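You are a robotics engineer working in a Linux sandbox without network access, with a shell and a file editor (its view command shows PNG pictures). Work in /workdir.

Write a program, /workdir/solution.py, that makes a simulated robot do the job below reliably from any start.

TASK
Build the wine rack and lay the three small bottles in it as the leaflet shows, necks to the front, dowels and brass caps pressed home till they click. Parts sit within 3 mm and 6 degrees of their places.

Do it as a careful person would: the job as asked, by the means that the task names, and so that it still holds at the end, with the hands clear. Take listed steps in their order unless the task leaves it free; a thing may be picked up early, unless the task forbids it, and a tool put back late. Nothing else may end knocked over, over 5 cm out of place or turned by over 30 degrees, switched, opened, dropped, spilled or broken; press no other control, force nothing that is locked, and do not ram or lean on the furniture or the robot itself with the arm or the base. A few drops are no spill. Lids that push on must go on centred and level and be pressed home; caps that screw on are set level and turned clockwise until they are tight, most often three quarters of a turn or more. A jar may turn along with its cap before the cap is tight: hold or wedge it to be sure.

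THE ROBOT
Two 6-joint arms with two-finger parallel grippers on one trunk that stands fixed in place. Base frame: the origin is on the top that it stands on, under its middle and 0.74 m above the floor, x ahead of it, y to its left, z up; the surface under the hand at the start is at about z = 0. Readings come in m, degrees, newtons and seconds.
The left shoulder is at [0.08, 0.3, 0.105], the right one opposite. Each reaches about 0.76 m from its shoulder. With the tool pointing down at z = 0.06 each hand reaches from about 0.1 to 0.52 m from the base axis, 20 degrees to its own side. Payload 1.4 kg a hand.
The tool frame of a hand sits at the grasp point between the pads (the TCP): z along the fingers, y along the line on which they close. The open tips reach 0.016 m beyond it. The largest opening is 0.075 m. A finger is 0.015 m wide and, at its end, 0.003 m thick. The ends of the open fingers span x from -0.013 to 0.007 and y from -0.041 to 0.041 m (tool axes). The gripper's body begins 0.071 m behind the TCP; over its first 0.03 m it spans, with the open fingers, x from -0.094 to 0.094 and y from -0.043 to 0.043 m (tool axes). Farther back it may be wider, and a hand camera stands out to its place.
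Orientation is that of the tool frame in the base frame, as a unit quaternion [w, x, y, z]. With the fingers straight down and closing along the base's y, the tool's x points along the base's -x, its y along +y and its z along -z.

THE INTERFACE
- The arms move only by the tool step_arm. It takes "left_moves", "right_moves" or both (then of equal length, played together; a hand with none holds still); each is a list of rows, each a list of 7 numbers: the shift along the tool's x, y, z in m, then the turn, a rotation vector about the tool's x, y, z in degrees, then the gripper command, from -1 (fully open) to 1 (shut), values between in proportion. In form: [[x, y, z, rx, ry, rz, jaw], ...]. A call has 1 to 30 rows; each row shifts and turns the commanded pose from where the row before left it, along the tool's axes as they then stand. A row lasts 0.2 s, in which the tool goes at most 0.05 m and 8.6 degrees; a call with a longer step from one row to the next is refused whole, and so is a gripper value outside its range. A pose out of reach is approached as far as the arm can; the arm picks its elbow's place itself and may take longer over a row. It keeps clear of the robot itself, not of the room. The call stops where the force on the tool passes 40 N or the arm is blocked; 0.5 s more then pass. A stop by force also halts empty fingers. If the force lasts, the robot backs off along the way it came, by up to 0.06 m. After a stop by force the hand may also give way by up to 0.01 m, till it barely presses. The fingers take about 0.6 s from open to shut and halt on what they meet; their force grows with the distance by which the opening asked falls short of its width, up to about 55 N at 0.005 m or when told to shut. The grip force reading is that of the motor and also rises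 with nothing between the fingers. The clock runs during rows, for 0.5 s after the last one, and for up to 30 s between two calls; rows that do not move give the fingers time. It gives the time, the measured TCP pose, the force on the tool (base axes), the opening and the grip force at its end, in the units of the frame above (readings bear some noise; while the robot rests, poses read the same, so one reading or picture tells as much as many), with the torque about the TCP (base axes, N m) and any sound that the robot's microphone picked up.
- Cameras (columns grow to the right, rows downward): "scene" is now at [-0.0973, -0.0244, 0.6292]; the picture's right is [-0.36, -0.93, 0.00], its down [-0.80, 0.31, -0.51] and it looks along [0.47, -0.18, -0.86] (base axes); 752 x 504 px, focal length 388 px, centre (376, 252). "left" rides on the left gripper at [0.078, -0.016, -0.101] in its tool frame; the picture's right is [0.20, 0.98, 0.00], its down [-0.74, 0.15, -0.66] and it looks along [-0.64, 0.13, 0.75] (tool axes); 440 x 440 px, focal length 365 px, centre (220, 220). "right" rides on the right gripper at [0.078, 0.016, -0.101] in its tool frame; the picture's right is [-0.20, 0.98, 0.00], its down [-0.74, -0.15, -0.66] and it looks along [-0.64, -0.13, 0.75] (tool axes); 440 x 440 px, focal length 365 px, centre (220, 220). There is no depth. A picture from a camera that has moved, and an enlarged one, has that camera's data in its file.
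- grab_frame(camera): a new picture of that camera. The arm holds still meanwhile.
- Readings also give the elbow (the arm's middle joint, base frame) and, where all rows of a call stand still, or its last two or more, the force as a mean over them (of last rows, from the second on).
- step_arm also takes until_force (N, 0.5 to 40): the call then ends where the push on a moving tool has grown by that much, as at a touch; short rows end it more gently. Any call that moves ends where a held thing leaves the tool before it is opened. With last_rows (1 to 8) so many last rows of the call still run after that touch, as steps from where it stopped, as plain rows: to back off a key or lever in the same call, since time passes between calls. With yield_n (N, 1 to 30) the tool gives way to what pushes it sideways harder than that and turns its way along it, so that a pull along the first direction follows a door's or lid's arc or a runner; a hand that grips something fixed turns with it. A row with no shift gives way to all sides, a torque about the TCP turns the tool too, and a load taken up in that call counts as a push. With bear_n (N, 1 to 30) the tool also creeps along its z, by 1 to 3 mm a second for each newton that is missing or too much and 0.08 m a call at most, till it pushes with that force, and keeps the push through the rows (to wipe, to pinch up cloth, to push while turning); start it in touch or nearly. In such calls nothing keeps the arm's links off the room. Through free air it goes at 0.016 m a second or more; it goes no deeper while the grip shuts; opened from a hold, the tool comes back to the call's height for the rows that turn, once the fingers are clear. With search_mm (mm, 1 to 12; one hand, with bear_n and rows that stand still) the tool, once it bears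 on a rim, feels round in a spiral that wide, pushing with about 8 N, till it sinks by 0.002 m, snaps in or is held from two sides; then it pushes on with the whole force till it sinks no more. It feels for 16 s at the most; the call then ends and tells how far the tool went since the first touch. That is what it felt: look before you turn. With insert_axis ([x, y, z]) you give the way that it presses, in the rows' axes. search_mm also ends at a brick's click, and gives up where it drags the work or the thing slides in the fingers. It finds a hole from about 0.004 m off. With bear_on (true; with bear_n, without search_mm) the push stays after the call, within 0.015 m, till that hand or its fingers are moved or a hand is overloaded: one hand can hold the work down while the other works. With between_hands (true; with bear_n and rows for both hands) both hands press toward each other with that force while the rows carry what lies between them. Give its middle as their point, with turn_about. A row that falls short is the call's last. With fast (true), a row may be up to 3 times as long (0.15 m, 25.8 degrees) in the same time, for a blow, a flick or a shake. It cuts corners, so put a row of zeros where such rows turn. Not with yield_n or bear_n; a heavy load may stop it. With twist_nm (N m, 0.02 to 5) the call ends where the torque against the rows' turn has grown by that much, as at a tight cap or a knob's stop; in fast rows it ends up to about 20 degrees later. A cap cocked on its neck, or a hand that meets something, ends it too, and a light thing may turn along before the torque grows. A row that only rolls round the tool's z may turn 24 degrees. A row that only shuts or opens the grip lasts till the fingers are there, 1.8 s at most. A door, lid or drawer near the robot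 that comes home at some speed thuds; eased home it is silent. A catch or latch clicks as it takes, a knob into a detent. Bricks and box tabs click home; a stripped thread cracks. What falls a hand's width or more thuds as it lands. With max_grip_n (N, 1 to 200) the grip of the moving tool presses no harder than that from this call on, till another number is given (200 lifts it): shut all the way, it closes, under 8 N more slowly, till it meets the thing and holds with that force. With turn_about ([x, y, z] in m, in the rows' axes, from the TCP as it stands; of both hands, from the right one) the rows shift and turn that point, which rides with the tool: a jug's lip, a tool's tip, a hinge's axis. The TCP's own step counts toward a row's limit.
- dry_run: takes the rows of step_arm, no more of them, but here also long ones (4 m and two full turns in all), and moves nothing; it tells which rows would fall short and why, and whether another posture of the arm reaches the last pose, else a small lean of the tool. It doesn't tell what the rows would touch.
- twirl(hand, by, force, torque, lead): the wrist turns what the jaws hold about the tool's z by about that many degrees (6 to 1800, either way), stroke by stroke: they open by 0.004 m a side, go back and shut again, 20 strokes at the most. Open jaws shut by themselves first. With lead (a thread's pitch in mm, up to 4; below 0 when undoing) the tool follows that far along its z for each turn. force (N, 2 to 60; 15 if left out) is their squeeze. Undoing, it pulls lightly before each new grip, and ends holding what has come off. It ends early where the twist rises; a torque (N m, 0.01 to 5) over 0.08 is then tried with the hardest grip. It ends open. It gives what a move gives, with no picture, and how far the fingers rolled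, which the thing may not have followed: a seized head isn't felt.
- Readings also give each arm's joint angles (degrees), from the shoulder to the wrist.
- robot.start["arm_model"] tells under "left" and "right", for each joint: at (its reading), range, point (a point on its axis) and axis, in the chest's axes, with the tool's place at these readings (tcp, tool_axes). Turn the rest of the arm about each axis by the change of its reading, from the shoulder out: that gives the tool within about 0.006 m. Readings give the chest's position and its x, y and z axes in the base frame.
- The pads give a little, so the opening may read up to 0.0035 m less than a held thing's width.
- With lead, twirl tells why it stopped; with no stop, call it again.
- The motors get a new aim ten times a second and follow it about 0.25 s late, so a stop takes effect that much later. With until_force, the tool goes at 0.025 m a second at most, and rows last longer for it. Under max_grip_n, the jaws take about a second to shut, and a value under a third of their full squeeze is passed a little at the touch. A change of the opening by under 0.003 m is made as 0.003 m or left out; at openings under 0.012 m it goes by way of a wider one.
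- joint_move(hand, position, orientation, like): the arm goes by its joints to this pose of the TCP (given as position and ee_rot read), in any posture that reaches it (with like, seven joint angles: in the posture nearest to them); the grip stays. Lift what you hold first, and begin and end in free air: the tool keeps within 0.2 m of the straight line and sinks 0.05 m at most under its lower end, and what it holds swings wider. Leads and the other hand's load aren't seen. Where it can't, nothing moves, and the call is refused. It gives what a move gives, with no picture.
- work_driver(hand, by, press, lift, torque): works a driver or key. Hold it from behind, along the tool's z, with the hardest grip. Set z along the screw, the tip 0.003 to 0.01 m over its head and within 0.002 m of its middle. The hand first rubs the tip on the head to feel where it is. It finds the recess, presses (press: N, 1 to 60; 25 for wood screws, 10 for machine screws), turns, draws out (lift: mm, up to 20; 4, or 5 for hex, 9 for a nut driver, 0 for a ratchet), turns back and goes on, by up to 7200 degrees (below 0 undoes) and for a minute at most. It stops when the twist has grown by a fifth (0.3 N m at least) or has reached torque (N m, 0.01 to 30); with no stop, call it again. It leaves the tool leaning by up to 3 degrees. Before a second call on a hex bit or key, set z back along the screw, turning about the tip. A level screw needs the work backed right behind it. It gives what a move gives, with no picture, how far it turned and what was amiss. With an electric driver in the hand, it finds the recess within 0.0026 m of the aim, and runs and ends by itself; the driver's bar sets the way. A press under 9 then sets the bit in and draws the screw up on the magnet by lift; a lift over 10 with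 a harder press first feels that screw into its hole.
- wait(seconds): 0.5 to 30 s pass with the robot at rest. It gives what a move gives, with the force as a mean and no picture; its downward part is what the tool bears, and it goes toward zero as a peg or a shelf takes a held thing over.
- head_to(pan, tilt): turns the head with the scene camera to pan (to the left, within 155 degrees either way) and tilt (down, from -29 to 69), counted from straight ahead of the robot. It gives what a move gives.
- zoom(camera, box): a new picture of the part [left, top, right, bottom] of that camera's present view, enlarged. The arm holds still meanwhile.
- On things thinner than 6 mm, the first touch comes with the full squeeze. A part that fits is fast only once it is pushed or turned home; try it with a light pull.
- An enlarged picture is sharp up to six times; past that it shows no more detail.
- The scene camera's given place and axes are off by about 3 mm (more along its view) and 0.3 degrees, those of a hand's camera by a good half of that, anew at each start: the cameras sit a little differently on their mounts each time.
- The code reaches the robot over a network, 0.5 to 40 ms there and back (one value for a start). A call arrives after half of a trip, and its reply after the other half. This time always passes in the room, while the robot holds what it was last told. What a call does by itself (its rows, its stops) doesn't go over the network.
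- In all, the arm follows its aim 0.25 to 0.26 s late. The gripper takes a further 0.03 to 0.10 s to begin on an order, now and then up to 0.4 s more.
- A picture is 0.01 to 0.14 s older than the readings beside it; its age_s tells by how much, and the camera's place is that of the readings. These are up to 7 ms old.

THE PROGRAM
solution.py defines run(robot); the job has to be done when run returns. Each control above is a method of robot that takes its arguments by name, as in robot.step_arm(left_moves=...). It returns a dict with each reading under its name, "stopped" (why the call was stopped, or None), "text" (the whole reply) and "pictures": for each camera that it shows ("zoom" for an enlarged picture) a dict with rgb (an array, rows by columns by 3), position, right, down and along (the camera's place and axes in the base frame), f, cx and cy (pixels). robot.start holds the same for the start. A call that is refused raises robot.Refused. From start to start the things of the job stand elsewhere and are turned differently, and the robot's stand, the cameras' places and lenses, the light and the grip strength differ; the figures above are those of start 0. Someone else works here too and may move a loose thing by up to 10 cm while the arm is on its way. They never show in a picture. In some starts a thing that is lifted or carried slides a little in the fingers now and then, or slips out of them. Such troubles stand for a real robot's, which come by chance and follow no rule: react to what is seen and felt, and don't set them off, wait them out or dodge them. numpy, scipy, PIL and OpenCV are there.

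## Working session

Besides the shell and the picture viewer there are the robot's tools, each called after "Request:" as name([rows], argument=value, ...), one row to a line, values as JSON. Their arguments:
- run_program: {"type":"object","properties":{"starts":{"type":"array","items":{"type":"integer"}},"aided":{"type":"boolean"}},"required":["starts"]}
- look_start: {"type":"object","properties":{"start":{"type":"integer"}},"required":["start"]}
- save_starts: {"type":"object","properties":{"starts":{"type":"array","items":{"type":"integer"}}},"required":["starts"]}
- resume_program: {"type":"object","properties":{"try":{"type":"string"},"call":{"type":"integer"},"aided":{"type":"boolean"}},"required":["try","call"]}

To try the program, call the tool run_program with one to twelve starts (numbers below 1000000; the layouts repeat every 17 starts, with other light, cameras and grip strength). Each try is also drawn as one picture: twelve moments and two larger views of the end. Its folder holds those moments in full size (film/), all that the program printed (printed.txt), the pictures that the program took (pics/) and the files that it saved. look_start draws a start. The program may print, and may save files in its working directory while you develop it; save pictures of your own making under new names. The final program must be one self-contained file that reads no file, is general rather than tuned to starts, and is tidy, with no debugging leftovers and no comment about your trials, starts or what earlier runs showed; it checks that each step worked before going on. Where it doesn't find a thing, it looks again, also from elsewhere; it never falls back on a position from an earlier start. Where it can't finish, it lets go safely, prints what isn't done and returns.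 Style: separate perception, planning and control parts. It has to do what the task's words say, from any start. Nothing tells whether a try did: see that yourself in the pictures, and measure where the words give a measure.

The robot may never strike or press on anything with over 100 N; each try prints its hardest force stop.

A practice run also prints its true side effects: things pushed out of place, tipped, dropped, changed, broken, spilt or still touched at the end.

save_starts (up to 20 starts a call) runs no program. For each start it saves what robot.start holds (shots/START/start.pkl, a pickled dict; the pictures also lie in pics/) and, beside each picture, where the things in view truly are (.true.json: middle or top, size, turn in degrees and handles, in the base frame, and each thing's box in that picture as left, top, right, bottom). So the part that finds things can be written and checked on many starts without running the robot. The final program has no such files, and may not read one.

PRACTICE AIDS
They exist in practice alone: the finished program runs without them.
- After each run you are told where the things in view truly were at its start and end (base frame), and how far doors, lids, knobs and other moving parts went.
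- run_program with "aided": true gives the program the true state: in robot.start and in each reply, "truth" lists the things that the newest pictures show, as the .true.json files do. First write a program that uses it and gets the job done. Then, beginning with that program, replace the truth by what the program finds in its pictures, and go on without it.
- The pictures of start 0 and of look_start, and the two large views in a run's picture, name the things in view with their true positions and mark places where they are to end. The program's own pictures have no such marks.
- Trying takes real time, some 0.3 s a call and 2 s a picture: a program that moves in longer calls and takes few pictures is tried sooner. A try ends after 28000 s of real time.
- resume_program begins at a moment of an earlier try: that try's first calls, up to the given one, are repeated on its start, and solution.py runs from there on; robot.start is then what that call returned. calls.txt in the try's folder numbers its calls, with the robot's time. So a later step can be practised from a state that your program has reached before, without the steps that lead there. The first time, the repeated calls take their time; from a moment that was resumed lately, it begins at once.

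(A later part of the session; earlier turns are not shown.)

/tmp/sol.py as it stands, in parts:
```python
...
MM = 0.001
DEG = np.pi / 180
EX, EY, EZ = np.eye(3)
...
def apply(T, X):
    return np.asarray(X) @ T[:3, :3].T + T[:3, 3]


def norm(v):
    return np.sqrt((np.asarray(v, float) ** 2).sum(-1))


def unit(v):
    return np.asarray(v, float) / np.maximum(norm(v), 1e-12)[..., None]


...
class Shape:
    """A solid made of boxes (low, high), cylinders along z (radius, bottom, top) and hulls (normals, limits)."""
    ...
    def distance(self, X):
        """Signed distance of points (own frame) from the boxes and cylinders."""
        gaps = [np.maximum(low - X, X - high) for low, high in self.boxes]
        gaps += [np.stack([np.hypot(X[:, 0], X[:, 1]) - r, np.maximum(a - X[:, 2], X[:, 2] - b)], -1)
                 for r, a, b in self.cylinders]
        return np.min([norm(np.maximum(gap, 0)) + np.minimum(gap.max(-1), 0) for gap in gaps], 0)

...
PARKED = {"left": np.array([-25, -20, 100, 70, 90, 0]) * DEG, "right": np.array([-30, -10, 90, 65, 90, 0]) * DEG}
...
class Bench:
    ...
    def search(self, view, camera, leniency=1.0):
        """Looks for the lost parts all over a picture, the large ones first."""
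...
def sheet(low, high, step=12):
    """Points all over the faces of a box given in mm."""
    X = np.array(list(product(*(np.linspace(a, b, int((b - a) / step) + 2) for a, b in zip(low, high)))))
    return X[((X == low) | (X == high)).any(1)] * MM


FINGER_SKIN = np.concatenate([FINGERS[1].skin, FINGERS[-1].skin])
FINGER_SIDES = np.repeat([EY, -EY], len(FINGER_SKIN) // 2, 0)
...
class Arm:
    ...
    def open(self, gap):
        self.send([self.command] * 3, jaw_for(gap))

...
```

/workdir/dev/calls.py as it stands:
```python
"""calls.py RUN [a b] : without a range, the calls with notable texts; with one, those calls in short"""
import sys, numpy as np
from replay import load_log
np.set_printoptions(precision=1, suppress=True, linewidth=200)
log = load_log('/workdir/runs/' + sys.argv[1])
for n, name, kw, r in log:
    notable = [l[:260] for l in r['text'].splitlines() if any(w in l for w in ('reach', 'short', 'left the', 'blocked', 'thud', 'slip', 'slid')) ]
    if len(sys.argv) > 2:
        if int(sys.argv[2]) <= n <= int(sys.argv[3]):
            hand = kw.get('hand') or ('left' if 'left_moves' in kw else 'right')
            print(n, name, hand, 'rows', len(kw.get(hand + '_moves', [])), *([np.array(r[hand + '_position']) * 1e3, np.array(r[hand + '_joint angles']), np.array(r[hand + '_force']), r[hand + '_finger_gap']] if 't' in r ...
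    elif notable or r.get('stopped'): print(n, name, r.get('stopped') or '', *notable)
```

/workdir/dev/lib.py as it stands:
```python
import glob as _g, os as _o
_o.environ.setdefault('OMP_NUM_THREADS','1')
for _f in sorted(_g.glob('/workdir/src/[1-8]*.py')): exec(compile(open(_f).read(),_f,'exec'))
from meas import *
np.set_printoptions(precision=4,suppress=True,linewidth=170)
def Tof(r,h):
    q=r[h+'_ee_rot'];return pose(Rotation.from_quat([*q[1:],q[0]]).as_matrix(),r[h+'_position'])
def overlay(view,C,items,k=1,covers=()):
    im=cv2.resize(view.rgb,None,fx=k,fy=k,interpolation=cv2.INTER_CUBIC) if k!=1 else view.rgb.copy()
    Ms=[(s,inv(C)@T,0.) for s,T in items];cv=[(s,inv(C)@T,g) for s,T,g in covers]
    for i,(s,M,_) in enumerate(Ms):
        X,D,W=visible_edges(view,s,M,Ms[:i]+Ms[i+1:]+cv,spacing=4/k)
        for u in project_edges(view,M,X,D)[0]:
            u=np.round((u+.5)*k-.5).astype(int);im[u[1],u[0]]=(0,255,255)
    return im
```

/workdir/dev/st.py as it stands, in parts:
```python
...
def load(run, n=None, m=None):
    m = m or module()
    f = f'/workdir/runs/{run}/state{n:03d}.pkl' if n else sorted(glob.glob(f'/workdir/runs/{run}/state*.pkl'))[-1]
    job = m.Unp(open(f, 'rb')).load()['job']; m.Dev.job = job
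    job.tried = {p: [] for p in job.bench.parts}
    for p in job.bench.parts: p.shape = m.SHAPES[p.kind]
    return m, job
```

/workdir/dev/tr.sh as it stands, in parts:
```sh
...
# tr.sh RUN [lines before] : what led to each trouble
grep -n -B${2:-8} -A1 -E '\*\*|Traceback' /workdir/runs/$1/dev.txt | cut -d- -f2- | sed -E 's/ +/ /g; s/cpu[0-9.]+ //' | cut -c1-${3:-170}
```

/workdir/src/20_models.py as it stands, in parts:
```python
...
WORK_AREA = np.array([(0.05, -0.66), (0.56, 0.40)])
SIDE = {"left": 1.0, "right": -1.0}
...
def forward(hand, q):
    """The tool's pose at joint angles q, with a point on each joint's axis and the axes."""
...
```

```bash
cd /workdir; sed -n 112,172p src/20_models.py; cat > dev/q2.py <<'E'
from lib import *
import re
D=pickle.load(open('/workdir/runs/020_start107/dry.pkl','rb'))
def seg(a,b,n=14): return np.linspace(a,b,n)
def dseg(X,a,b):
    s=np.clip((X-a)@(b-a)/norm(b-a)**2,0,1); return norm(X-a-s[:,None]*(b-a)).min()
F=[];Y=[];H=[]
for h,q,t in D:
    T,P,_=forward(h,q)
    links={'upper':seg(P[1],P[2]),'fore':seg(P[2],P[3]),'wrist':seg(P[3],P[4]),'motor':apply(T,seg(np.array([-.044,0,-.185]),np.array([-.044,0,-.085]))),
      'palm':apply(T,sheet((-97,-42,-85),(7,42,-54))),'cam':apply(T,np.array([[.083,-.016*SIDE[h],-.108]])),'tips':apply(T,seg(np.array([0,0,-.05]),np.array([0,0,.016])))}
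    obs={'pole':(np.zeros(3),np.array([0,0,.7])),'col':(P[0]*(1,1,0),P[1]),'upper':(P[1],P[2]),'chest':(np.array([0,-.3,.105]),np.array([0,.3,.105])),'ocol':(P[0]*(1,-1,0),P[0]*(1,-1,0)+(0,0,.1))}
    F.append({(a,b):dseg(X,*obs[b]) for a,X in links.items() for b in obs if not(a=='upper' and b in('upper','col','chest')) and not (a=='fore' and b=='upper')})
    Y.append(0 if 'every' in t else 1 if 'body' in t else 2);H.append(h)
Y=np.array(Y);H=np.array(H)
for h in SIDE:
    print(h,np.bincount(Y[H==h]))
    left=(Y>0)&(H==h); ok=(Y==0)&(H==h)
    for _ in range(6):
        best=max(F[0],key=lambda k:(np.array([f[k] for f in F])[left]<np.sort(np.array([f[k] for f in F])[ok])[0]).sum())
        v=np.array([f[best] for f in F]);th=v[ok].min()
        print(best,'ok min',np.round(np.sort(v[ok])[:4]*1e3),'explains',(v[left]<th).sum(),'of',left.sum(),np.bincount(Y[left&(v<th)]))
        left&=v>=th
    for i in np.flatnonzero(left)[:14]: print(np.round(D[i][1]/DEG),np.round(forward(h,D[i][1])[0][:3,3]*1e3),re.search('short by .*?degrees',D[i][2])[0],Y[i])
E
cd dev; python q2.py
```

```text
FINGER_SECTIONS = [(15.7, -5.85, 6.05, 0.1, 2.8), (-11.4, -29.4, 6.3, 0.8, 7.45), (-40, -51.4, 6.4, 2.7, 19.2),
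                   (-48, -68, 6.5, 3, 25), (-56, -97, 6.5, 3, 26)]
FINGERS = {1: Loft(FINGER_SECTIONS, 2), -1: Loft([(z, a, b, -d, -c) for z, a, b, c, d in FINGER_SECTIONS], 2)}
PALM = Shape(np.array([[(-97, -42, -85), (7, 42, -54)], [(-72, -28, -140), (-16, 28, -85)]]) * MM)
HAND_CAMERA = Shape(np.array([[(68, -27, -124), (98, 27, -92)], [(-16, -20, -124), (80, 20, -110)]]) * MM)
FULL_GAP = 75 * MM

# Joint angles in which an arm waits, and the right one's way from there out of the scene camera's sight
PARKED = {"left": np.array([-25, -20, 100, 70, 90, 0]) * DEG, "right": np.array([-30, -10, 90, 65, 90, 0]) * DEG}
ASIDE = list(np.array([[-95, 0, 80, 60, 90, 0], [-95, 50, 30, 70, 90, 0]]) * DEG)


def forward(hand, q):
    """The tool's pose at joint angles q, with a point on each joint's axis and the axes."""
    s = SIDE[hand]
    points = np.array([(60, 300, 64), (80, 300, 105), (80, 300, 369), (325, 300, 429), (325, 300, 355), (325, 300, 319.7)])
    points = points * [MM, s * MM, MM]
    axes = np.array([-s * EZ, EY, EY, EY, s * EX, s * EZ])
    T = np.eye(4)
    for j, angle in enumerate(q - np.array([0, 0, 90, 90, 90, 0]) * DEG):
        R = rot(axes[j], angle)
        T = T @ pose(R, points[j] - R @ points[j])
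        points[j], axes[j] = apply(T, points[j]), T[:3, :3] @ axes[j]
    return T @ pose(np.diag([-1.0, 1, -1]), (0.281, 0.3 * s, 0.1887)), points, axes


def inverse(hand, T):
    """The joint angles that put the tool at T, or None beyond the arm's length."""
    s = SIDE[hand]
    wrist = T[:3, 3] - 0.1663 * T[:3, 2] - 0.044 * T[:3, 0] - (0.06, 0.3 * s, 0.105)
    azimuth = bearing(wrist)
    R = rot(EZ, -azimuth) @ T[:3, :3]
    roll, pitch = np.arcsin(np.clip(R[1, 2], -1, 1)), np.arctan2(-R[0, 2], -R[2, 2])
    spin = bearing(-(rot(EY, pitch) @ rot(EX, roll)).T @ R[:, 0])
    r, h = np.hypot(wrist[0], wrist[1]) - 0.02 + 0.074 * np.sin(pitch), wrist[2] + 0.074 * np.cos(pitch)
    upper, fore = 0.264, np.hypot(0.245, 0.06)
    c = (r * r + h * h - upper ** 2 - fore ** 2) / (2 * upper * fore)
    if abs(c) > 1:
        return None
    bend = np.arccos(c)
    shoulder = np.arctan2(r, h) - np.arctan2(fore * np.sin(bend), upper + fore * np.cos(bend))
    elbow = bend + np.arctan2(0.06, 0.245)
    return np.array([-s * azimuth, shoulder, elbow, pitch + np.pi - shoulder - elbow, np.pi / 2 + s * roll, s * spin])


def joint_room(q):
    return -np.inf if q is None else min((q - JOINT_LOW).min(), (JOINT_HIGH - q).min())


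def weight_torques(hand, q):
    T, points, axes = forward(hand, q)
    centres = np.array([points[0], points[1:3].mean(0), points[2:4].mean(0), points[4], points[5], apply(T, (-0.035, 0, -0.095))])
    weights = 9.81 * np.array([0, 1.2, 1.0, 0.45, 0.35, 0.6])
    return np.array([np.cross(weights[j:] @ (centres[j:] - points[j]), -EZ) @ axes[j] for j in range(6)])


def tool_turn(heading, lean):
    """The fingers point down and lean forward along the heading; the jaws close level."""
    return pose(rot(EZ, heading) @ rot(EY, -lean) @ np.diag([-1.0, 1, -1]))


left [145 185]
('wrist', 'upper') ok min [143. 143. 144. 149.] explains 67 of 185 [ 0 67]
('cam', 'upper') ok min [53. 57. 62. 62.] explains 47 of 118 [ 0 47]
('palm', 'col') ok min [46. 56. 59. 61.] explains 14 of 71 [ 0 14]
('fore', 'chest') ok min [166. 168. 169. 174.] explains 9 of 57 [0 9]
('cam', 'col') ok min [67. 68. 68. 69.] explains 6 of 48 [0 6]
('motor', 'chest') ok min [33. 53. 62. 68.] explains 1 of 42 [0 1]
[ 33. -36. 139.  75. 107.  84.] [164. 241.  74.] short by 0.008 m and 8.0 degrees 1
[ 20. -12. 146.  63.  72.  47.] [119. 190.  34.] short by 0.016 m and 11.0 degrees 1
[ 96. -28. 139.  69.  85. -87.] [ 73. 154.  65.] short by 0.018 m and 16.0 degrees 1
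[ 38.  -6. 146.  60.  68.  46.] [ 76. 169.  27.] short by 0.04 m and 19.0 degrees 1
[ 25. -13. 137.  58.  91. -19.] [202. 250.  38.] short by 0.01 m and 1.0 degrees 1
[ 33. -23. 140.  74.  86.  21.] [111. 233.  65.] short by 0.005 m and 2.0 degrees 1
[ 71. -20. 144.  56.  92.  82.] [ 77. 136.  24.] short by 0.012 m and 5.0 degrees 1
[  57.  -21.  144.   67.   62. -109.] [ 99. 161.  32.] short by 0.02 m and 15.0 degrees 1
[ 71.  -7. 142.  63. 104. -36.] [153. 229.  30.] short by 0.014 m and 5.0 degrees 1
[ 80. -22. 145.  65. 102. -54.] [144. 212.  41.] short by 0.017 m and 10.0 degrees 1
[ 43.  -7. 140.  56.  94. -23.] [175. 234.  15.] short by 0.02 m and 1.0 degrees 1
[ 40.  -2. 141.  60.  71.  43.] [ 92. 165.  25.] short by 0.019 m and 9.0 degrees 1
[  44.  -29.  143.   75.   65. -112.] [121. 195.  47.] short by 0.025 m and 20.0 degrees 1
[ 63. -16. 139.  70.  86.  18.] [ 78. 208.  52.] short by 0.012 m and 2.0 degrees 1
right [101  64  55]
('motor', 'ocol') ok min [128. 132. 133. 136.] explains 75 of 119 [ 0 31 44]
('fore', 'chest') ok min [145. 157. 169. 170.] explains 5 of 44 [0 5]
('palm', 'ocol') ok min [68. 69. 78. 81.] explains 3 of 39 [0 1 2]
('cam', 'pole') ok min [ 77.  82.  91. 103.] explains 1 of 36 [0 1]
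('cam', 'ocol') ok min [153. 156. 170. 173.] explains 1 of 35 [0 0 1]
('tips', 'ocol') ok min [ 80.  84. 102. 106.] explains 1 of 34 [0 0 1]
[ 82.  20. 107.   9.  76. -14.] [ 93. 179.  57.] short by 0.008 m and 1.0 degrees 1
[ 78.  44.  60.  49.  64. -40.] [124. 233.  72.] short by 0.007 m and 2.0 degrees 1
[ 79.  32.  93.  21.  80. -14.] [135. 190.  16.] short by 0.014 m and 2.0 degrees 1
[ 81.  38.  69.  40.  82. -12.] [128. 225.  78.] short by 0.007 m and 1.0 degrees 2
[ 78.  43.  63.  40.  81. -14.] [154. 243.  67.] short by 0.008 m and 1.0 degrees 2
[ 73.  37.  84.  23.  50. -41.] [132. 224.  44.] short by 0.023 m and 8.0 degrees 1
[ 86.  23. 101.  12. 104.  15.] [125. 188.  57.] short by 0.016 m and 1.0 degrees 1
[ 74.  46.  77.   8.  64. -21.] [172. 288.  20.] short by 0.013 m and 2.0 degrees 2
[85. 27. 95. 13. 90. -0.] [109. 219.  63.] short by 0.022 m and 1.0 degrees 1
[83. 27. 92. 25. 92.  3.] [126. 186.  57.] short by 0.014 m and 0.0 degrees 1
[ 76.  33.  94.  11.  65. -25.] [140. 219.  26.] short by 0.019 m and 4.0 degrees 1
[ 83.  32.  98.   2. 101.  10.] [147. 229.  30.] short by 0.025 m and 2.0 degrees 1
[85. 32. 83. 40. 99. 18.] [114. 171.  49.] short by 0.015 m and 2.0 degrees 1
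[ 79.  27.  99.  10.  76. -14.] [127. 205.  48.] short by 0.025 m and 4.0 degrees 1
```

```bash
cd /workdir/dev; cat > q3.py <<'E'
from lib import *
import re
from scipy.optimize import minimize
from scipy.special import expit
D=pickle.load(open('/workdir/runs/020_start107/dry.pkl','rb'))
R=[(q,t) for h,q,t in D if h=='right' and 'other arm' not in t]
Y=np.array(['every' not in t for q,t in R])
pts={}
def feats(q):
    T,P,_=forward('right',q)
    o={'elbow':P[2],'j4':P[3],'j5':P[4],'midfore':(P[2]+P[3])/2,'fore75':.25*P[2]+.75*P[3],'fore25':.75*P[2]+.25*P[3]}
    for k,v in dict(tcp=(0,0,0),cam=(83,16,-108),motor=(-44,0,-120),back=(-97,0,-70),l=(-44,42,-70),r=(-44,-42,-70)).items(): o[k]=apply(T,np.array(v)*MM)
    return o
F=[feats(q) for q,t in R]
for k in F[0]:
    X=np.array([f[k] for f in F]);m=X.mean(0);Z=np.c_[(X-m)/.02,np.ones(len(X))]
    r=minimize(lambda w:np.logaddexp(0,-(Z@w)*(2*Y-1)).sum()+.01*w@w,np.zeros(4))
    print(k,'loss %.1f'%r.fun,'err',((Z@r.x>0)!=Y).sum(),'w',np.round(unit(r.x[:3]),2),'thr pt',np.round((m-unit(r.x[:3])*r.x[3]*.02/norm(r.x[:3]))*1e3))
im=np.full((500,1500,3),255,np.uint8)
for j,k in enumerate(('tcp','cam','j4')):
  for h,q,t in D:
    if h=='right':
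        p=feats(q)[k]; cv2.circle(im,(int(500*j+p[0]*1900),int(480-(p[1]+(.05*j-.13))*1900+ (0 if j==0 else -j*60))),4,(0,160,0) if 'every' in t else (0,0,255) if 'body' in t else (255,0,0),-1)
cv2.imwrite('/workdir/pics/a.png',im)
E
python q3.py
```

```text
elbow loss 62.6 err 32 w [-0.9   0.4   0.19] thr pt [  88. -137.  321.]
j4 loss 55.7 err 25 w [-0.74  0.41 -0.53] thr pt [133.  97. 244.]
j5 loss 55.5 err 24 w [-0.69  0.37 -0.62] thr pt [143. 143. 188.]
midfore loss 56.8 err 26 w [-0.8   0.16 -0.58] thr pt [111. -22. 281.]
fore75 loss 56.0 err 25 w [-0.78  0.3  -0.56] thr pt [122.  38. 262.]
fore25 loss 59.2 err 28 w [-0.82  0.01 -0.57] thr pt [101. -81. 299.]
tcp loss 30.1 err 11 w [-0.84  0.3  -0.45] thr pt [141. 220.  43.]
cam loss 79.7 err 36 w [-0.7   0.42 -0.57] thr pt [122. 101.  55.]
motor loss 39.7 err 22 w [-0.77  0.35 -0.53] thr pt [142. 172. 157.]
back loss 44.6 err 24 w [-0.83  0.19 -0.52] thr pt [139. 237. 157.]
l loss 30.5 err 11 w [-0.82  0.31 -0.49] thr pt [103. 203. 122.]
r loss 31.5 err 11 w [-0.84  0.23 -0.48] thr pt [180. 204. 122.]
```

```bash
cd /workdir/dev; cat > q4.py <<'E'
from lib import *
from scipy.optimize import minimize
D=pickle.load(open('/workdir/runs/020_start107/dry.pkl','rb'))
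D=[d for d in D if 'other arm' not in d[2]]
Y=np.array(['every' not in t for h,q,t in D])
FK=[forward(h,q) for h,q,t in D]
T=np.array([f[0] for f in FK]);P=np.array([f[1] for f in FK])*1e3;S=np.array([SIDE[d[0]] for d in D]);left=S>0
def tp(v): return (T[:,:3,:3]@np.array(v,float).T).transpose(0,2,1)+T[:,None,:3,3]*1e3
def dseg(X,a,b):
    a=np.broadcast_to(a,(len(X),3))[:,None];b=np.broadcast_to(b,(len(X),3))[:,None]
    s=np.clip(((X-a)*(b-a)).sum(-1)/((b-a)**2).sum(-1),0,1); return norm(X-a-s[...,None]*(b-a)).min(1)
names='bh bz br_f br_p br_c fy fz0 fx ux0 ur_p ur_c ur_m pz px0 px1 py cr_p cr_c'.split()
x0=np.array([70,30,80,90,80,20,0,-15,0,70,55,90,-70,-70,-15,20,70,65.]);sd=np.array([40,20,40,40,40,15,20,20,20,30,30,30,15,30,30,20,30,30.])
def terms(x):
    p=dict(zip(names,x))
    fing=np.concatenate([tp(np.linspace((0,s*p['fy'],p['fz0']),(2*p['fx'],s*p['fy'],-50),3)) for s in (1,-1)],1)
    palm=tp([(a,b,p['pz']) for a in (p['px0'],p['px1']) for b in (p['py'],0,-p['py'])])
    cam=np.where(left[:,None,None],tp([(83,-16,-108)]),tp([(83,16,-108)]))
    mot=tp([(-44,0,z) for z in (-100,-130,-166)])
    a,b=np.array([60,300-p['bh'],p['bz']]),np.array([60,300+p['bh'],p['bz']])
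    out={'bf':dseg(fing,a,b)-p['br_f'],'bp':dseg(palm,a,b)-p['br_p'],'bc':dseg(cam,a,b)-p['br_c']}
    for k,X,r in (('up',palm,'ur_p'),('uc',cam,'ur_c'),('um',mot,'ur_m')): out[k]=dseg(X,P[:,1],P[:,2])-p[r]
    for k,X,r in (('cp',palm,'cr_p'),('cc',cam,'cr_c')): out[k]=dseg(X,np.array([60,300,60.]),np.where(left[:,None],P[:,1],(78,308,105)))-p[r]
    return out
def loss(x,w):
    d=np.min(list(terms(x).values()),0); return np.logaddexp(0,d/w*(2*Y-1)).sum()+(((x-x0)/sd)**2).sum()*.5
x=x0
for w in (8,4,2): x=minimize(loss,x,args=(w,),method='BFGS',options=dict(maxiter=80,eps=.2)).x
t=terms(x);d=np.min(list(t.values()),0);who=np.argmin(list(t.values()),0)
print(dict(zip(names,np.round(x))));print('err',((d<0)!=Y).sum(),len(Y),{k:((who==i)&(d<0)).sum() for i,k in enumerate(t)})
for i in np.flatnonzero((d<0)!=Y)[:25]: print(D[i][0],np.round(D[i][1]/DEG),np.round(T[i,:3,3]*1e3),Y[i],list(t)[who[i]],round(d[i]))
E
python q4.py
```

```text
{'bh': np.float64(75.0), 'bz': np.float64(21.0), 'br_f': np.float64(50.0), 'br_p': np.float64(70.0), 'br_c': np.float64(69.0), 'fy': np.float64(42.0), 'fz0': np.float64(13.0), 'fx': np.float64(-22.0), 'ux0': np.float64(-0.0), 'ur_p': np.float64(62.0), 'ur_c': np.float64(58.0), 'ur_m': np.float64(90.0), 'pz': np.float64(-65.0), 'px0': np.float64(-72.0), 'px1': np.float64(-2.0), 'py': np.float64(50.0), 'cr_p': np.float64(62.0), 'cr_c': np.float64(66.0)}
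err 18 495 {'bf': np.int64(116), 'bp': np.int64(3), 'bc': np.int64(0), 'up': np.int64(53), 'uc': np.int64(33), 'um': np.int64(0), 'cp': np.int64(18), 'cc': np.int64(26)}
right [ 82.  20. 107.   9.  76. -14.] [ 93. 179.  57.] True bf 5
right [83. 27. 92. 17. 81. -9.] [108. 219.  74.] False bf -6
right [ 92.  18. 109.   1. 114.  18.] [ 94. 189.  76.] False bf -1
right [ 82.  23. 106.  -5.  87.  -2.] [127. 221.  71.] True bf 0
left [ 25. -13. 137.  58.  91. -19.] [202. 250.  38.] True cc 4
left [ 52.   8. 134.  72.  82.  12.] [ 88. 208.  37.] False bf -4
left [ 21.   6. 135.  70.  87.   4.] [135. 259.  33.] False uc -5
left [ 33. -23. 140.  74.  86.  21.] [111. 233.  65.] True up 0
left [ 71. -20. 144.  56.  92.  82.] [ 77. 136.  24.] True bf 0
left [ 43.  -7. 140.  56.  94. -23.] [175. 234.  15.] True cc 2
left [ 84.   2. 130.  66.  97. -20.] [108. 165.  38.] False bf -4
left [ 99. -26. 136.  72.  93. -58.] [ 84. 169.  78.] False bf -1
left [ 10.  -5. 139.  70.  85.  10.] [133. 265.  40.] False uc -1
left [ 19. -15. 135.  79.  85.  13.] [121. 254.  77.] True uc 7
left [ 98.  13. 114.  80. 103. -23.] [ 88. 125.  74.] True bf 33
left [  6.   0. 142.  66.  79.  20.] [126. 247.  25.] False bf -2
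left [ 29. -56. 146.  69. 102.  30.] [151. 266.  73.] False up -3
left [  46.  -25.  145.   68.   67. -109.] [135. 187.  31.] True bf 1
```

```bash
cd /workdir/dev; cat > q5.py <<'E'
from lib import *
from scipy.optimize import minimize
D=pickle.load(open('/workdir/runs/020_start107/dry.pkl','rb'))
Y=np.array(['every' not in t for h,q,t in D])
def dseg(X,a,b):
    s=np.clip((X-a)@(b-a)/norm(b-a)**2,0,1); return norm(X-a-s[:,None]*(b-a)).min()*1e3
plate=Shape(np.array([[(24,200,0),(96,400,20)]])*MM)
F=[]
for h,q,t in D:
    T,P,_=forward(h,q); Q=P if h=='left' else forward('left',PARKED['left'])[1]
    fing=apply(T,FINGER_SKIN+FINGER_SIDES*0.0375); palm=apply(T,np.r_[sheet((-97,-42,-85),(7,42,-54)),sheet((-72,-28,-150),(-16,28,-85),20)]); cam=apply(T,np.array([[83,-16*SIDE[h],-108]])*MM)
    f={}
    for k,X in (('fing',fing),('palm',palm),('cam',cam)):
        f[k+'_plate']=plate.distance(X).min()*1e3
        f[k+'_up']=dseg(X,Q[1],Q[2])
        f[k+'_col']=dseg(X,np.array([.06,.3,0]),np.array([.06,.3,.064]))
        side=np.cross(unit((Q[1]-Q[0])*(1,1,0)),EZ)
        f[k+'_sh']=dseg(X,Q[1]-.03*side,Q[1]+.03*side)
    F.append(f)
K=list(F[0]);V=np.array([[f[k] for k in K] for f in F])
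for name,sel in (('own',np.array([d[0]=='left' for d in D])),('other',np.array([d[0]=='right' for d in D]))):
    x=np.array([np.percentile(V[sel&~Y,i],2) for i in range(len(K))]);x0=x.copy()
    for w in (4,2,1): x=minimize(lambda x:np.logaddexp(0,(V[sel]-x).min(1)/w*(2*Y[sel]-1)).sum()+((x-x0)**2).sum()/800,x).x
    d=(V[sel]-x).min(1);who=(V[sel]-x).argmin(1)
    print(name,'err',((d<0)!=Y[sel]).sum(),sel.sum(),' '.join('%s %.0f(%d)'%(k,x[i],((who==i)&(d<0)).sum()) for i,k in enumerate(K)),'\n missed',np.round(np.sort(d[(d>0)&Y[sel]])))
E
python q5.py
```

```text
own err 18 330 fing_plate 10(27) fing_up 48(27) fing_col 50(0) fing_sh 36(2) palm_plate 36(1) palm_up 63(57) palm_col 74(2) palm_sh 50(2) cam_plate 76(1) cam_up 62(62) cam_col 87(5) cam_sh 39(1) 
 missed [ 1.  1.  2.  3.  6.  9. 16. 48.]
other err 22 220 fing_plate 21(34) fing_up 37(3) fing_col 70(57) fing_sh 25(2) palm_plate 47(2) palm_up 48(10) palm_col 83(3) palm_sh 31(1) cam_plate 69(5) cam_up 161(0) cam_col 156(2) cam_sh 134(0) 
 missed [ 0.  0.  1.  1.  3.  6.  7.  8. 10. 11. 12.]
```

```bash
cd /workdir
sed -n 1,104p src/20_models.py; sed -n '/^class Part/,/^class Linkage/p' src/40_belief.py
```

```text
# ======================================================================================
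# Models: the kit, the leaflet's plan and the robot's build
# ======================================================================================

def slab(length, width, height, holes=()):
    x = length / 2
    return Bar([(-x, 0), (x, 0), (x, height), (-x, height)], width, [(-x, x, height)], holes)


def rail(height, notches, depth, radius):
    top = [(110, 20)] + ([(70, 20), (70, height)] if height > 20 else [])
    half = np.arccos(1 - depth / radius)
    boxes, edge = [(-110, 110, min(20, height - depth))], 70 if height > 20 else 110
    for x in notches:
        top += [(x + radius * np.sin(a), height - depth + radius * (1 - np.cos(a))) for a in np.linspace(half, -half, 9)]
        boxes.append((x + radius * np.sin(half), edge, height))
        edge = x - radius * np.sin(half)
    boxes.append((-70 if height > 20 else -110, edge, height))
    top += ([(-70, height), (-70, 20)] if height > 20 else []) + [(-110, 20)]
    return Bar([(-110, 0), (110, 0)] + top, 24, boxes, [(-95, 0, 20, 6.5), (95, 0, 20, 6.5)])


CORNERS = [(x, y) for y in (60, -60) for x in (-95, 95)]
DOME = [(10.3 * np.cos(a) ** 0.93, 14.5 + 7.5 * np.sin(a) ** 0.93, 0) for a in np.linspace(0, np.pi / 2, 7)[:-1]]
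BOTTLE = Turned([(0, 0, 0), (23.5, 0, 0.3), (26, 3, 0), (26, 19, 0.6), (26, 26, 0.6), (26, 78.5, 0.6), (26, 89.5, 0.6),
                 (26, 114, 0), (12, 140, 0), (12, 152.5, 1), (12, 190, 0.6), (0, 190, 0)],
                [(26, 2, 114), (19, 113, 127), (12, 126, 190)])
SHAPES = {
    "leaflet": slab(2, 420, 297),
    "parts board": Group((slab(290, 250, 9), np.eye(4)),
                         (slab(24, 222, 15, [(0, y, 15, 7) for y in (-93, -31, 31, 93)]), shift(-123 * MM, 0, 9 * MM))),
    "bottle board": Group((slab(290, 250, 9), np.eye(4)), (slab(24, 230, 30), shift(-19 * MM, 0, 9 * MM)),
                          (slab(24, 230, 19), shift(101 * MM, 0, 9 * MM))),
    "plinth": slab(230, 160, 16, [(x, y, 16, 6.3) for x, y in CORNERS]),
    "low back rail": rail(20, [37, -37], 13, 27),
    "low neck rail": rail(32, [37, -37], 11, 13),
    "top back rail": rail(20, [0], 13, 27),
    "top neck rail": rail(32, [0], 11, 13),
    "dowel": Turned([(0, 0, 0), (4.4, 0, 0.5), (5.9, 1.5, 0), (5.9, 46.5, 0), (4.4, 48, 0.5), (0, 48, 0)], [(5.9, 1, 47)]),
    "post": Turned([(0, 0, 0), (12, 0, 1), (12, 49.7, 0.7), (6, 49.7, 0.4), (6, 81.1, 0.2), (4.1, 83, 0.4), (0, 83, 0)],
                   [(12, 0, 49.7), (6, 49, 82)]),
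    "cap": Turned([(0, 0, 0), (10.3, 0, 1), *DOME, (0, 22, 0)], [(10.3, 0, 15), (7, 14, 20)]),
    "rose": BOTTLE, "chardonnay": BOTTLE, "merlot": BOTTLE,
}
BOARDS = ["parts board", "bottle board"]
RAILS = ["low back rail", "low neck rail", "top back rail", "top neck rail"]
BOTTLES = ["rose", "chardonnay", "merlot"]
FIXTURES = ["leaflet"] + BOARDS
KIT = FIXTURES + ["plinth"] + BOTTLES + RAILS + 4 * ["cap"] + 4 * ["post"] + 4 * ["dowel"]


class Place:
    """A part's place in the plinth's frame, whose y points to the back, and the places of the pegs that it goes over."""

    def __init__(self, kind, x, y, z, pegs=()):
        self.kind, self.pegs, self.part, self.mends = kind, pegs, None, 0
        self.local = shift(x * MM, y * MM, z * MM) @ turn(EX, np.pi / 2 * (kind in BOTTLES))
        self.clicks = kind in ("dowel", "cap")
        self.mouths = np.array([(-95, 0, 0), (95, 0, 0)] if kind in RAILS else [(0, 0, 0)]) * MM
        self.ends = self.mouths if kind in RAILS else np.outer((0, SHAPES[kind].length), EZ)

    def error(self, T):
        """How far the ends of a part at T in the plinth's frame are aside of their places, and how far above them."""
        orders = (1, -1) if self.kind in ["dowel", *RAILS] else (1,)
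        off = min((apply(T, self.ends[::order]) - apply(self.local, self.ends) for order in orders), key=lambda off: norm(off).sum())
        return norm(off[:, :2]).max(), off[:, 2].max()


def leaflet():
    """The steps of the leaflet, each a list of places."""
    dowels = [Place("dowel", x, y, 4) for x, y in CORNERS]
    posts = [Place("post", x, y, 36, [dowel]) for (x, y), dowel in zip(CORNERS, dowels)]
    return [dowels,
            [Place("low back rail", 0, 60, 16, dowels[:2]), Place("low neck rail", 0, -60, 16, dowels[2:])],
            [Place("rose", -37, 95, 49), Place("chardonnay", 37, 95, 49)],
            posts,
            [Place("top back rail", 0, 60, 86, posts[:2]), Place("top neck rail", 0, -60, 86, posts[2:])],
            [Place("cap", x, y, 106, [post]) for (x, y), post in zip(CORNERS, posts)],
            [Place("merlot", 0, 95, 119)]]


# The boards' seats for parts
SLOTS = {"dowel": ("parts board", [shift(-123 * MM, y * MM, 11 * MM) for y in (-93, -31, 31, 93)]),
         **{kind: ("bottle board", [shift(135 * MM, y * MM, 43 * MM) @ turn(EY, -np.pi / 2) for y in (-80, 0, 80)]) for kind in BOTTLES}}

# What things can rest on: x from, x to, half the width and the height, in mm
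TOPS = {"parts board": [(-145, 145, 125, 9)], "bottle board": [(-145, 145, 125, 9), (-31, 150, 115, 17)], "plinth": [(-115, 115, 80, 16)]}

# Colours against the table's (log brightness, red over green, green over blue), their spreads, and where they show (mm)
WOOD = (-0.15, 0.16, 0.33), (0.6, 0.11, 0.18)
CAPSULE = [(0, 0, z) for z in (162, 171, 180)]
LOOKS = {
    "leaflet": ((0.3, 0.01, 0.06), (0.3, 0.08, 0.13), [(0, y, z) for y in (-185, -40, 40, 185) for z in (20, 50)]),
    "parts board": (*WOOD, [(x, y, 9) for x in (-140, -95, -50) for y in (-115, -60, 0, 60, 115)]),
    "bottle board": (*WOOD, [(x, y, 9) for x in (-140, -95, -50) for y in (-115, -60, 0, 60, 115)]),
    "plinth": ((0.33, 0.01, 0.06), (0.22, 0.08, 0.13), [(x, y, 16) for x in (-105, 0, 105) for y in (-45, 0, 45)]),
    **{kind: ((-0.9, 0.3, 0.2), (0.65, 0.15, 0.22), [(x, 0, 9) for x in (-102, -65, 0, 65, 102)]) for kind in RAILS},
    "rose": ((0, 0.37, -0.13), (0.5, 0.15, 0.15), CAPSULE),
    "chardonnay": ((-0.14, 0.12, 1.0), (0.5, 0.12, 0.35), CAPSULE),
    "merlot": ((-0.85, 1.05, -0.13), (0.7, 0.35, 0.25), CAPSULE),
    "cap": ((-0.7, 0.25, 1.0), (0.9, 0.22, 0.45), [(0, 0, z) for z in (2, 7, 12)]),
    "post": (*WOOD, [(0, 0, z) for z in (8, 25, 45, 75)]),
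    "dowel": (*WOOD, [(0, 0, z) for z in (8, 24, 40)]),
}
class Part(Frame):
    """A frame with a shape; its state is lost, loose, held, fitted or built in."""

    def __init__(self, belief, kind, shape, parent=None, cov=np.zeros((6, 6))):
        super().__init__(belief, parent, np.eye(4), cov)
        self.kind, self.shape, self.state, self.clicked = kind, shape, "lost", False

    @property
    def middle(self):
        return apply(self.pose, self.shape.middle)

    @property
    def upright(self):
        return self.pose[2, 2] > 0.85

    @property
    def toppled(self):
        return self.kind in ("dowel", "post", "cap") and not self.upright


class Linkage:
```

```bash
cd /workdir; sed -n '/^class Shape/,$p' src/10_geometry.py
```

```text
class Shape:
    """A solid made of boxes (low, high), cylinders along z (radius, bottom, top) and hulls (normals, limits)."""

    def __init__(self, boxes=(), cylinders=(), hulls=(), corners=()):
        self.boxes = np.array(boxes, float).reshape(-1, 2, 3)
        self.cylinders = np.array(cylinders, float).reshape(-1, 3)
        self.hulls = [(np.r_[np.eye(3), -np.eye(3)], np.r_[high, -low]) for low, high in self.boxes] + list(hulls)
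        corners = np.array([*corners, *self.boxes.reshape(-1, 3),
                            *(c for r, a, b in self.cylinders for c in ((-r, -r, a), (r, r, b)))])
        self.low, self.high = corners.min(0), corners.max(0)
        self.middle, self.reach = (self.low + self.high) / 2, norm(self.high - self.low) / 2

    def hides(self, eye, X, grow):
        """Which of the points X the solid, grown by that much, covers as seen from the eye (own frame)."""
        d = eye - X
        hit = np.zeros(len(X), bool)
        for normals, limits in self.hulls:
            rate = d @ normals.T + 1e-12
            t = (limits + grow - X @ normals.T) / rate
            hit |= np.where(rate < 0, t, 0).max(1) < np.where(rate > 0, t, 1).min(1)
        for radius, bottom, top in self.cylinders:
            dd, dx = (d[:, :2] ** 2).sum(1) + 1e-12, (d[:, :2] * X[:, :2]).sum(1)
            root = np.sqrt(np.maximum(dx * dx - dd * ((X[:, :2] ** 2).sum(1) - (radius + grow) ** 2), 0))
            a, b = (np.array([[bottom - grow], [top + grow]]) - X[:, 2]) / (d[:, 2] + 1e-12)
            hit |= (np.maximum(np.maximum((-dx - root) / dd, np.minimum(a, b)), 0)
                    < np.minimum(np.minimum((-dx + root) / dd, np.maximum(a, b)), 1))
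        return hit

    def distance(self, X):
        """Signed distance of points (own frame) from the boxes and cylinders."""
        gaps = [np.maximum(low - X, X - high) for low, high in self.boxes]
        gaps += [np.stack([np.hypot(X[:, 0], X[:, 1]) - r, np.maximum(a - X[:, 2], X[:, 2] - b)], -1)
                 for r, a, b in self.cylinders]
        return np.min([norm(np.maximum(gap, 0)) + np.minimum(gap.max(-1), 0) for gap in gaps], 0)

    def outward(self, X):
        """The directions away from the solid's core at points of its surface."""
        depth = (self.high - self.low).min() / 2
        return unit(X - np.clip(X, self.low + depth, self.high - depth))

    def outline(self, eye, step):
        """Visible edge points, their tangents and their weights (own frame)."""
        X, D, W = zip(*self.edges(eye, step))
        W = np.concatenate([np.full(len(x), w) for x, w in zip(X, W)])
        X, D = np.concatenate(X), np.concatenate(D)
        seen = ~self.hides(eye, X, -0.5 * MM)
        return X[seen], D[seen], W[seen]


class Turned(Shape):
    """A body of revolution about z; its profile lists (radius, z, weight as a crease) in mm."""

    def __init__(self, profile, cylinders):
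        super().__init__(cylinders=np.array(cylinders) * MM)
        self.profile = np.array(profile, float) * [MM, MM, 1]
        side = np.diff(self.profile[:, :2], axis=0)
        self.normals = unit(np.c_[side[:, 1], -side[:, 0]])
        self.radius, self.length = self.profile[:, :2].max(0)
        heights = np.linspace(0, self.length, int(self.length / (6 * MM)) + 2)
        radii = np.interp(heights, self.profile[1:-1, 1] + 1e-9 * np.arange(len(profile) - 2), self.profile[1:-1, 0])
        self.skin = np.concatenate([circle_samples([0, 0, z], r, 8 * MM)[0] for r, z in zip(radii, heights)])

    def edges(self, eye, step):
        reach = np.hypot(eye[0], eye[1]) + 1e-9
        for (r0, z0, _), (r1, z1, _), (nr, nz) in zip(self.profile, self.profile[1:], self.normals):
            c = (nr * r0 - nz * (eye[2] - z0)) / (nr * reach) if abs(nr) > 1e-6 else 2
            if abs(c) < 1 and np.hypot(r1 - r0, z1 - z0) > 0.4 * step:
                for a in bearing(eye) + np.arccos(c) * np.array([-1, 1]):
                    u = np.array([np.cos(a), np.sin(a)])
                    yield *line_samples([*(r0 * u), z0], [*(r1 * u), z1], step), 1.0
        for (r, z, crease), below, above in zip(self.profile[1:-1], self.normals, self.normals[1:]):
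            X, D, out = circle_samples([0, 0, z], r, step)
            sight = eye - X
            view = np.c_[(sight * out).sum(1), sight[:, 2]]
            a, b = view @ below > 0, view @ above > 0
            if below[0] * above[1] - below[1] * above[0] > 1e-6:
                yield X[a != b], D[a != b], 1.0
            if crease:
                yield X[a & b], D[a & b], crease


class Bar(Shape):
    """A side profile (x, z) drawn out along y, with upright holes (x, y, top, radius); all in mm."""

    def __init__(self, profile, width, boxes, holes=()):
        self.profile, self.half = np.array(profile, float) * MM, width / 2 * MM
        super().__init__([([x0 * MM, -self.half, 0], [x1 * MM, self.half, top * MM]) for x0, x1, top in boxes])
        self.holes = np.array(holes, float).reshape(-1, 4) * MM
        rim = np.concatenate([line_samples(p, q, 8 * MM)[0] for p, q in zip(self.profile, np.roll(self.profile, -1, 0))])
        self.skin = np.concatenate([np.insert(np.r_[rim, self.profile], 1, y, 1) for y in (-self.half, 0, self.half)])

    def edges(self, eye, step):
        P, Q = self.profile, np.roll(self.profile, -1, axis=0)
        normal = unit(np.c_[Q[:, 1] - P[:, 1], P[:, 0] - Q[:, 0]])
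        front = ((eye[[0, 2]] - P) * normal).sum(1) > 0
        for i, (p, q) in enumerate(zip(P, Q)):
            for y in (-self.half, self.half):
                side = (eye[1] - y) * y > 0
                if side or front[i]:
                    weight = 0.3 if i == 0 and not front[0] else 0.6 if side and front[i] else 1.0
                    yield *line_samples([p[0], y, p[1]], [q[0], y, q[1]], step), weight
            if (front[i] or front[i - 1]) and normal[i] @ normal[i - 1] < 0.8:
                weight = 0.3 if i < 2 and not front[0] else 0.6 if front[i] and front[i - 1] else 1.0
                yield *line_samples([p[0], -self.half, p[1]], [p[0], self.half, p[1]], step), weight
        for x, y, top, radius in self.holes:
            if not 0 < eye[2] < top:
                yield *circle_samples([x, y, top if eye[2] > 0 else 0], radius, step * 0.6)[:2], 1.0


class Group(Shape):
    """Bars at poses that keep their sides along the axes."""

    def __init__(self, *members):
        self.members = members
        super().__init__([np.sort(apply(T, box), 0) for bar, T in members for box in bar.boxes])
        self.skin = np.concatenate([apply(T, bar.skin) for bar, T in members])

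    def edges(self, eye, step):
        for bar, T in self.members:
            for X, D, weight in bar.edges(apply(inv(T), eye), step):
                yield apply(T, X), D @ T[:3, :3].T, weight


class Loft(Shape):
    """Rectangles (z, x0, x1, y0, y1) in mm, from high z to low, joined by flat faces; the first ones give edges."""

    def __init__(self, sections, edged):
        self.rings = np.array([[(x0, y0, z), (x1, y0, z), (x1, y1, z), (x0, y1, z)] for z, x0, x1, y0, y1 in sections]) * MM
        self.edged, hulls = edged, []
        for a, b in zip(self.rings, self.rings[1:]):
            normals = np.r_[unit(np.cross(b - a, np.roll(a, -1, 0) - a)), [EZ, -EZ]]
            hulls.append((normals, (normals * np.r_[a, a[:1], b[:1]]).sum(1)))
        super().__init__(hulls=hulls, corners=self.rings.reshape(-1, 3))
        lines = [(a[k], b[k]) for a, b in zip(self.rings, self.rings[1:]) for k in range(4)]
        lines += [(a[k] + share * (a[k + 1] - a[k]), b[k] + share * (b[k + 1] - b[k]))
                  for a, b in zip(self.rings, self.rings[1:]) for k in (0, 2) for share in (1 / 3, 2 / 3)]
        self.skin = np.concatenate([self.rings[0]] + [line_samples(a, b, 7 * MM)[0] for a, b in lines])

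    def edges(self, eye, step):
        for i, (a, b, (normals, limits)) in enumerate(zip(self.rings[:self.edged], self.rings[1:], self.hulls)):
            front = normals @ eye > limits
            for k in range(4):
                if front[k] != front[(k - 1) % 4]:
                    yield *line_samples(a[k], b[k], step), 1.0
                if i == 0 and front[k] != front[4]:
                    yield *line_samples(a[k], a[(k + 1) % 4], step / 3), 1.0
```

```bash
cd /workdir; grep -H -E "~~ refit" runs/022_*/dev.txt | grep -v "\[0. 0. 0.\] \[0. 0. 0.\]" | sed -E 's/ +/ /g; s/runs.022_start//; s/.dev.txt//' | cut -c1-120; grep -H -B5 -E "left the tool|slipped" runs/01[69]_*/dev.txt | grep -E "grip|left the|slipped" | sed -E 's/ +/ /g; s/runs.//; s/.dev.txt//' | cut -c1-150
```

```text
119:89 130s ~~ refit dowel3 fitted 0.79 [-1.3 -1.4 0.4] [-0.2 4.2 -0. ]
119:140 191s ~~ refit dowel1 held 0.81 [-0.6 -0.1 0.4] [0. 1.9 0. ]
120:67 112s ~~ refit dowel1 held 0.68 [-1. -0.2 -1. ] [0. 1.1 0. ]
120:234 333s ~~ refit low_back fitted 0.94 [-0.2 -1.4 -2.7] [ 0. -2.1 -0.6]
120:243 342s ~~ refit low_neck loose 0.79 [ 4.9 -0.6 0. ] [-0. -0. -3.2]
120:564 761s ~~ refit merlot held 0.80 [-0.9 0. 0.1] [ 0.1 -0.5 0. ]
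121:447 603s ~~ refit top_neck held 0.82 [-0.1 -0.3 0.1] [-0.1 -0.7 -0.1]
121:524 701s ~~ refit cap0 held 0.80 [-0.2 -0.3 -0.4] [-0. 0.7 0. ]
123:236 323s ~~ refit rose held 0.84 [ 0.3 -0.3 -1.6] [-0.2 -0. -0. ]
123:351 473s ~~ refit post2 held 0.89 [0.9 1.7 3.1] [0.3 0.2 0. ]
123:426 574s ~~ refit post3 built in 0.88 [ 0.4 -1.2 0.7] [-0.1 -0. 0. ]
127:61 96s ~~ refit dowel0 held 0.85 [-1.7 -2.9 -2.9] [ 0.1 1.3 -0. ]
127:99 142s ~~ refit dowel1 held 0.86 [-0.5 -2.4 -2.1] [-0.2 0.5 0.1]
127:396 512s ~~ refit post0 held 0.85 [-0.9 -1.9 -2.4] [-0. 1.2 0. ]
127:434 557s ~~ refit post1 held 0.91 [-0.6 -2.1 -3.2] [ 0.2 1.5 -0.1]
130:153 220s ~~ refit dowel3 held 0.86 [0.4 1.4 2.1] [ 0. 0.1 -0. ]
130:348 463s ~~ refit post1 held 0.84 [1.4 1.5 3. ] [-0.2 0.4 0. ]
131:414 560s ~~ refit rose loose 0.53 [ 0.7 3.4 -0.1] [ 0.2 -0.1 0. ]
131:419 567s ~~ refit rose held 0.78 [-0.4 -7.6 -3.1] [-0.4 -2.2 -0.1]
131:439 596s ~~ refit rose held 0.85 [-0.6 0.1 -2. ] [ 0.3 0.1 -0.1]
132:486 656s ~~ refit top_neck held 0.86 [-0.1 -0.5 -1.1] [-0. 1.9 -0.1]
132:514 695s ~~ refit post1 built in 0.86 [-0.3 -0.8 1.3] [0.1 0.9 0. ]
132:619 826s ~~ refit merlot held 0.80 [-0.6 -0.4 -1.6] [-0.3 -0.6 -0. ]
134:102 148s ~~ refit dowel3 held 0.59 [ 0.7 -1.6 -2.3] [-0.3 2.2 0. ]
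134:268 343s ~~ refit dowel0 loose 0.92 [-4.2 -2.3 0. ] [ 6.8 -0. -0.1]
134:276 355s ~~ refit dowel0 held 0.67 [ 1.6 0.5 -0.2] [-4.2 2.1 -2.2]
135:70 109s ~~ refit dowel0 fitted 0.81 [-0.7 -1.7 -0.1] [-0.3 2.2 -0. ]
016_start6-350 422s grip low_neck[362 122 25] hold(right lean 20 x 0 z 19 slack 9 cost 1.4 head 89)
016_start6:356 431s !! stopped stopped in row 5 (right hand): the held thing left the tool; the commanded pose is now the measured one
016_start6:365 442s ** Missed the low neck rail slipped out
```

```bash
cd /workdir; for r in 016_start6 022_start132 022_start134; do grep -E " grip |left the tool" runs/$r/dev.txt | sed -E 's/ +/ /g' | awk '{printf "%s %s; ", $2, ($3=="grip")?$4:"SLIP"}' | sed -E 's/\[[^;]*//g' | cut -c1-330; echo; done; python dev/calls.py 022_start134 363 369 | cut -c1-130;  python dev/calls.py 022_start132 198 202 | cut -c1-130; python dev/calls.py 016_start6 354 357 | cut -c1-130; sed -n 136,160p runs/022_start132/dev.txt | sed -E 's/ +/ /g; s/cpu[0-9.]+ //' | cut -c1-130 | head -14
```

```text
58s dowel2; 91s dowel0; 120s dowel1; 152s dowel3; 203s dowel3; 327s dowel3; 358s low_back; 389s low_back; 422s low_neck; 431s SLIP; 

78s dowel2; 112s dowel0; 143s dowel1; 187s dowel3; 220s dowel3; 255s dowel3; 286s low_back; 296s SLIP; 296s SLIP; 315s low_back; 346s low_back; 378s low_neck; 415s rose; 447s chardonnay; 473s post1; 499s post3; 527s post0; 561s post2; 604s top_back; 635s top_neck; 672s cap1; 722s cap2; 754s cap0; 784s cap3; 816s merlot; 

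59s dowel2; 97s dowel1; 131s dowel3; 257s dowel0; 291s merlot; 334s dowel0; 394s dowel0; 419s dowel0; 454s low_back; 470s SLIP; 470s SLIP; 494s low_neck; 532s low_neck; 561s low_neck; 607s low_neck; 

363 step_arm right rows 2 [317.4 126.7  30.4] [ 55.3  37.8   0.   77.8  39.1  71.2 -32.2] [ 7.1 10.2  0.6] 0.0384 
364 step_arm right rows 3 [317.9 125.6  30.4] [ 55.2  37.7   0.   77.9  39.1  71.3 -32.2] [6.1 9.4 0.9] 0.0237 
365 step_arm right rows 6 [317.  122.4  73.7] [ 55.1  36.1   0.   70.3  48.9  71.3 -32.2] [-1.1 -1.3 -5.6] 0.0237 
366 grab_frame right rows 0 
367 joint_move right rows 0 [316.8 122.4  74.4] [ 55.1  36.1   0.   70.2  49.1  71.3 -32.2] [-1.2 -1.5 -5.1] 0.0237 
368 step_arm right rows 14 [382.1  17.8 166.4] [ 40.3  24.2   0.   68.   63.2  66.6 -52.6] [-1.   0.2  0.1] 0.0 stopped in row 6 (
369 joint_move right rows 0 [381.9  18.1 166.4] [ 40.4  24.2   0.   67.9  63.2  66.6 -52.6] [-4.2 -4.7 -4.5] 0.0 
198 step_arm right rows 6 [306.6 141.2  40.7] [ 57.9  35.1   0.   80.9  34.   74.2 -27.4] [ 0.5 -1.1  3.2] 0.0384 
199 step_arm right rows 3 [307.1 141.7  40.8] [ 57.9  35.1   0.   80.9  33.8  74.4 -27.4] [ 0.2 -0.7  3.9] 0.0237 
200 step_arm right rows 5 [310.7 138.4  82.5] [ 57.4  34.2   0.   72.5  43.8  74.5 -27.6] [-0.4  0.3  0.1] 0.0 stopped in row 5 (r
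201 joint_move right rows 0 [309.8 138.7  82.6] [ 57.5  34.2   0.   72.5  43.8  74.5 -27.6] [ 0.  -1.3  0.1] 0.0 
202 step_arm right rows 2 [309.8 138.8  82.6] [ 57.5  34.2   0.   72.5  43.8  74.6 -27.6] [ 0.  -0.6 -0.4] 0.0 
354 step_arm right rows 6 [349.1 152.7  44.2] [ 56.8  49.3   0.   53.7  53.   79.5 -33.6] [ 7.7 10.2  1.7] 0.0416 
355 step_arm right rows 3 [349.4 153.8  44.5] [ 56.8  49.3   0.   53.7  52.8  79.6 -33.6] [ 9.2 11.7  1.9] 0.0235 
356 step_arm right rows 5 [349.5 153.4  90.5] [ 56.8  51.    0.   40.2  64.5  79.5 -33.7] [1.7 3.2 1.3] 0.0 stopped in row 5 (righ
357 step_arm left rows 2 [302.2 298.1 221.7] [  0.4 -20.6   0.  101.2  69.   89.9  -0.1] [-2.9 -0.3 -4.7] 0.0297 
200 296s !! stopped stopped in row 5 (right hand): the held thing left the tool; the commanded pose is now the measured one
200 296s ** stopped in row 5 (right hand): the held thing left the tool; the commanded pose is now the measured one
200 296s free_hands
203 299s == advance 4 cpu 43 low_neck [ 3.3 2.6 -0.1] top_back [3.3 2.6 0.1] top_neck [ 3.3 2.5 -0.1] cap1 [ 4.3 1.2 -1. ] cap2 [ 
203 299s survey
216 309s look scene f1000 n22 
217 315s survey: lost [] low_neck [ 3.2 2.6 -0.1] top_back [3.2 2.6 0.1] top_neck [ 3.3 2.6 -0.1] cap1 [ 4.3 1.2 -1. ] cap2 [ 4.5 
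217 315s grip low_back[318 131 19] hold(right lean 40 x 0 z 18 slack 7 cost 2.3 head 89)
220 321s look right f364 n10 
222 324s close: F [-0.2 0.8 5.6] gap 23.7 tool [317.4 132.5 27.1]
224 326s look right f364 n10 low_back 0.80 d[ 0.6 1.2 -0.7]
224 326s inhand [ 0.9 -0. 17. ] lean 40.5 roll -0.0 err [3.4 2.4 0.6]
224 326s fit right place(low back rail 0 60)
227 331s look right f364 n10 bottle_board 0.52|low_back 0.79 d[ 0.4 -0.1 -0.7]
```

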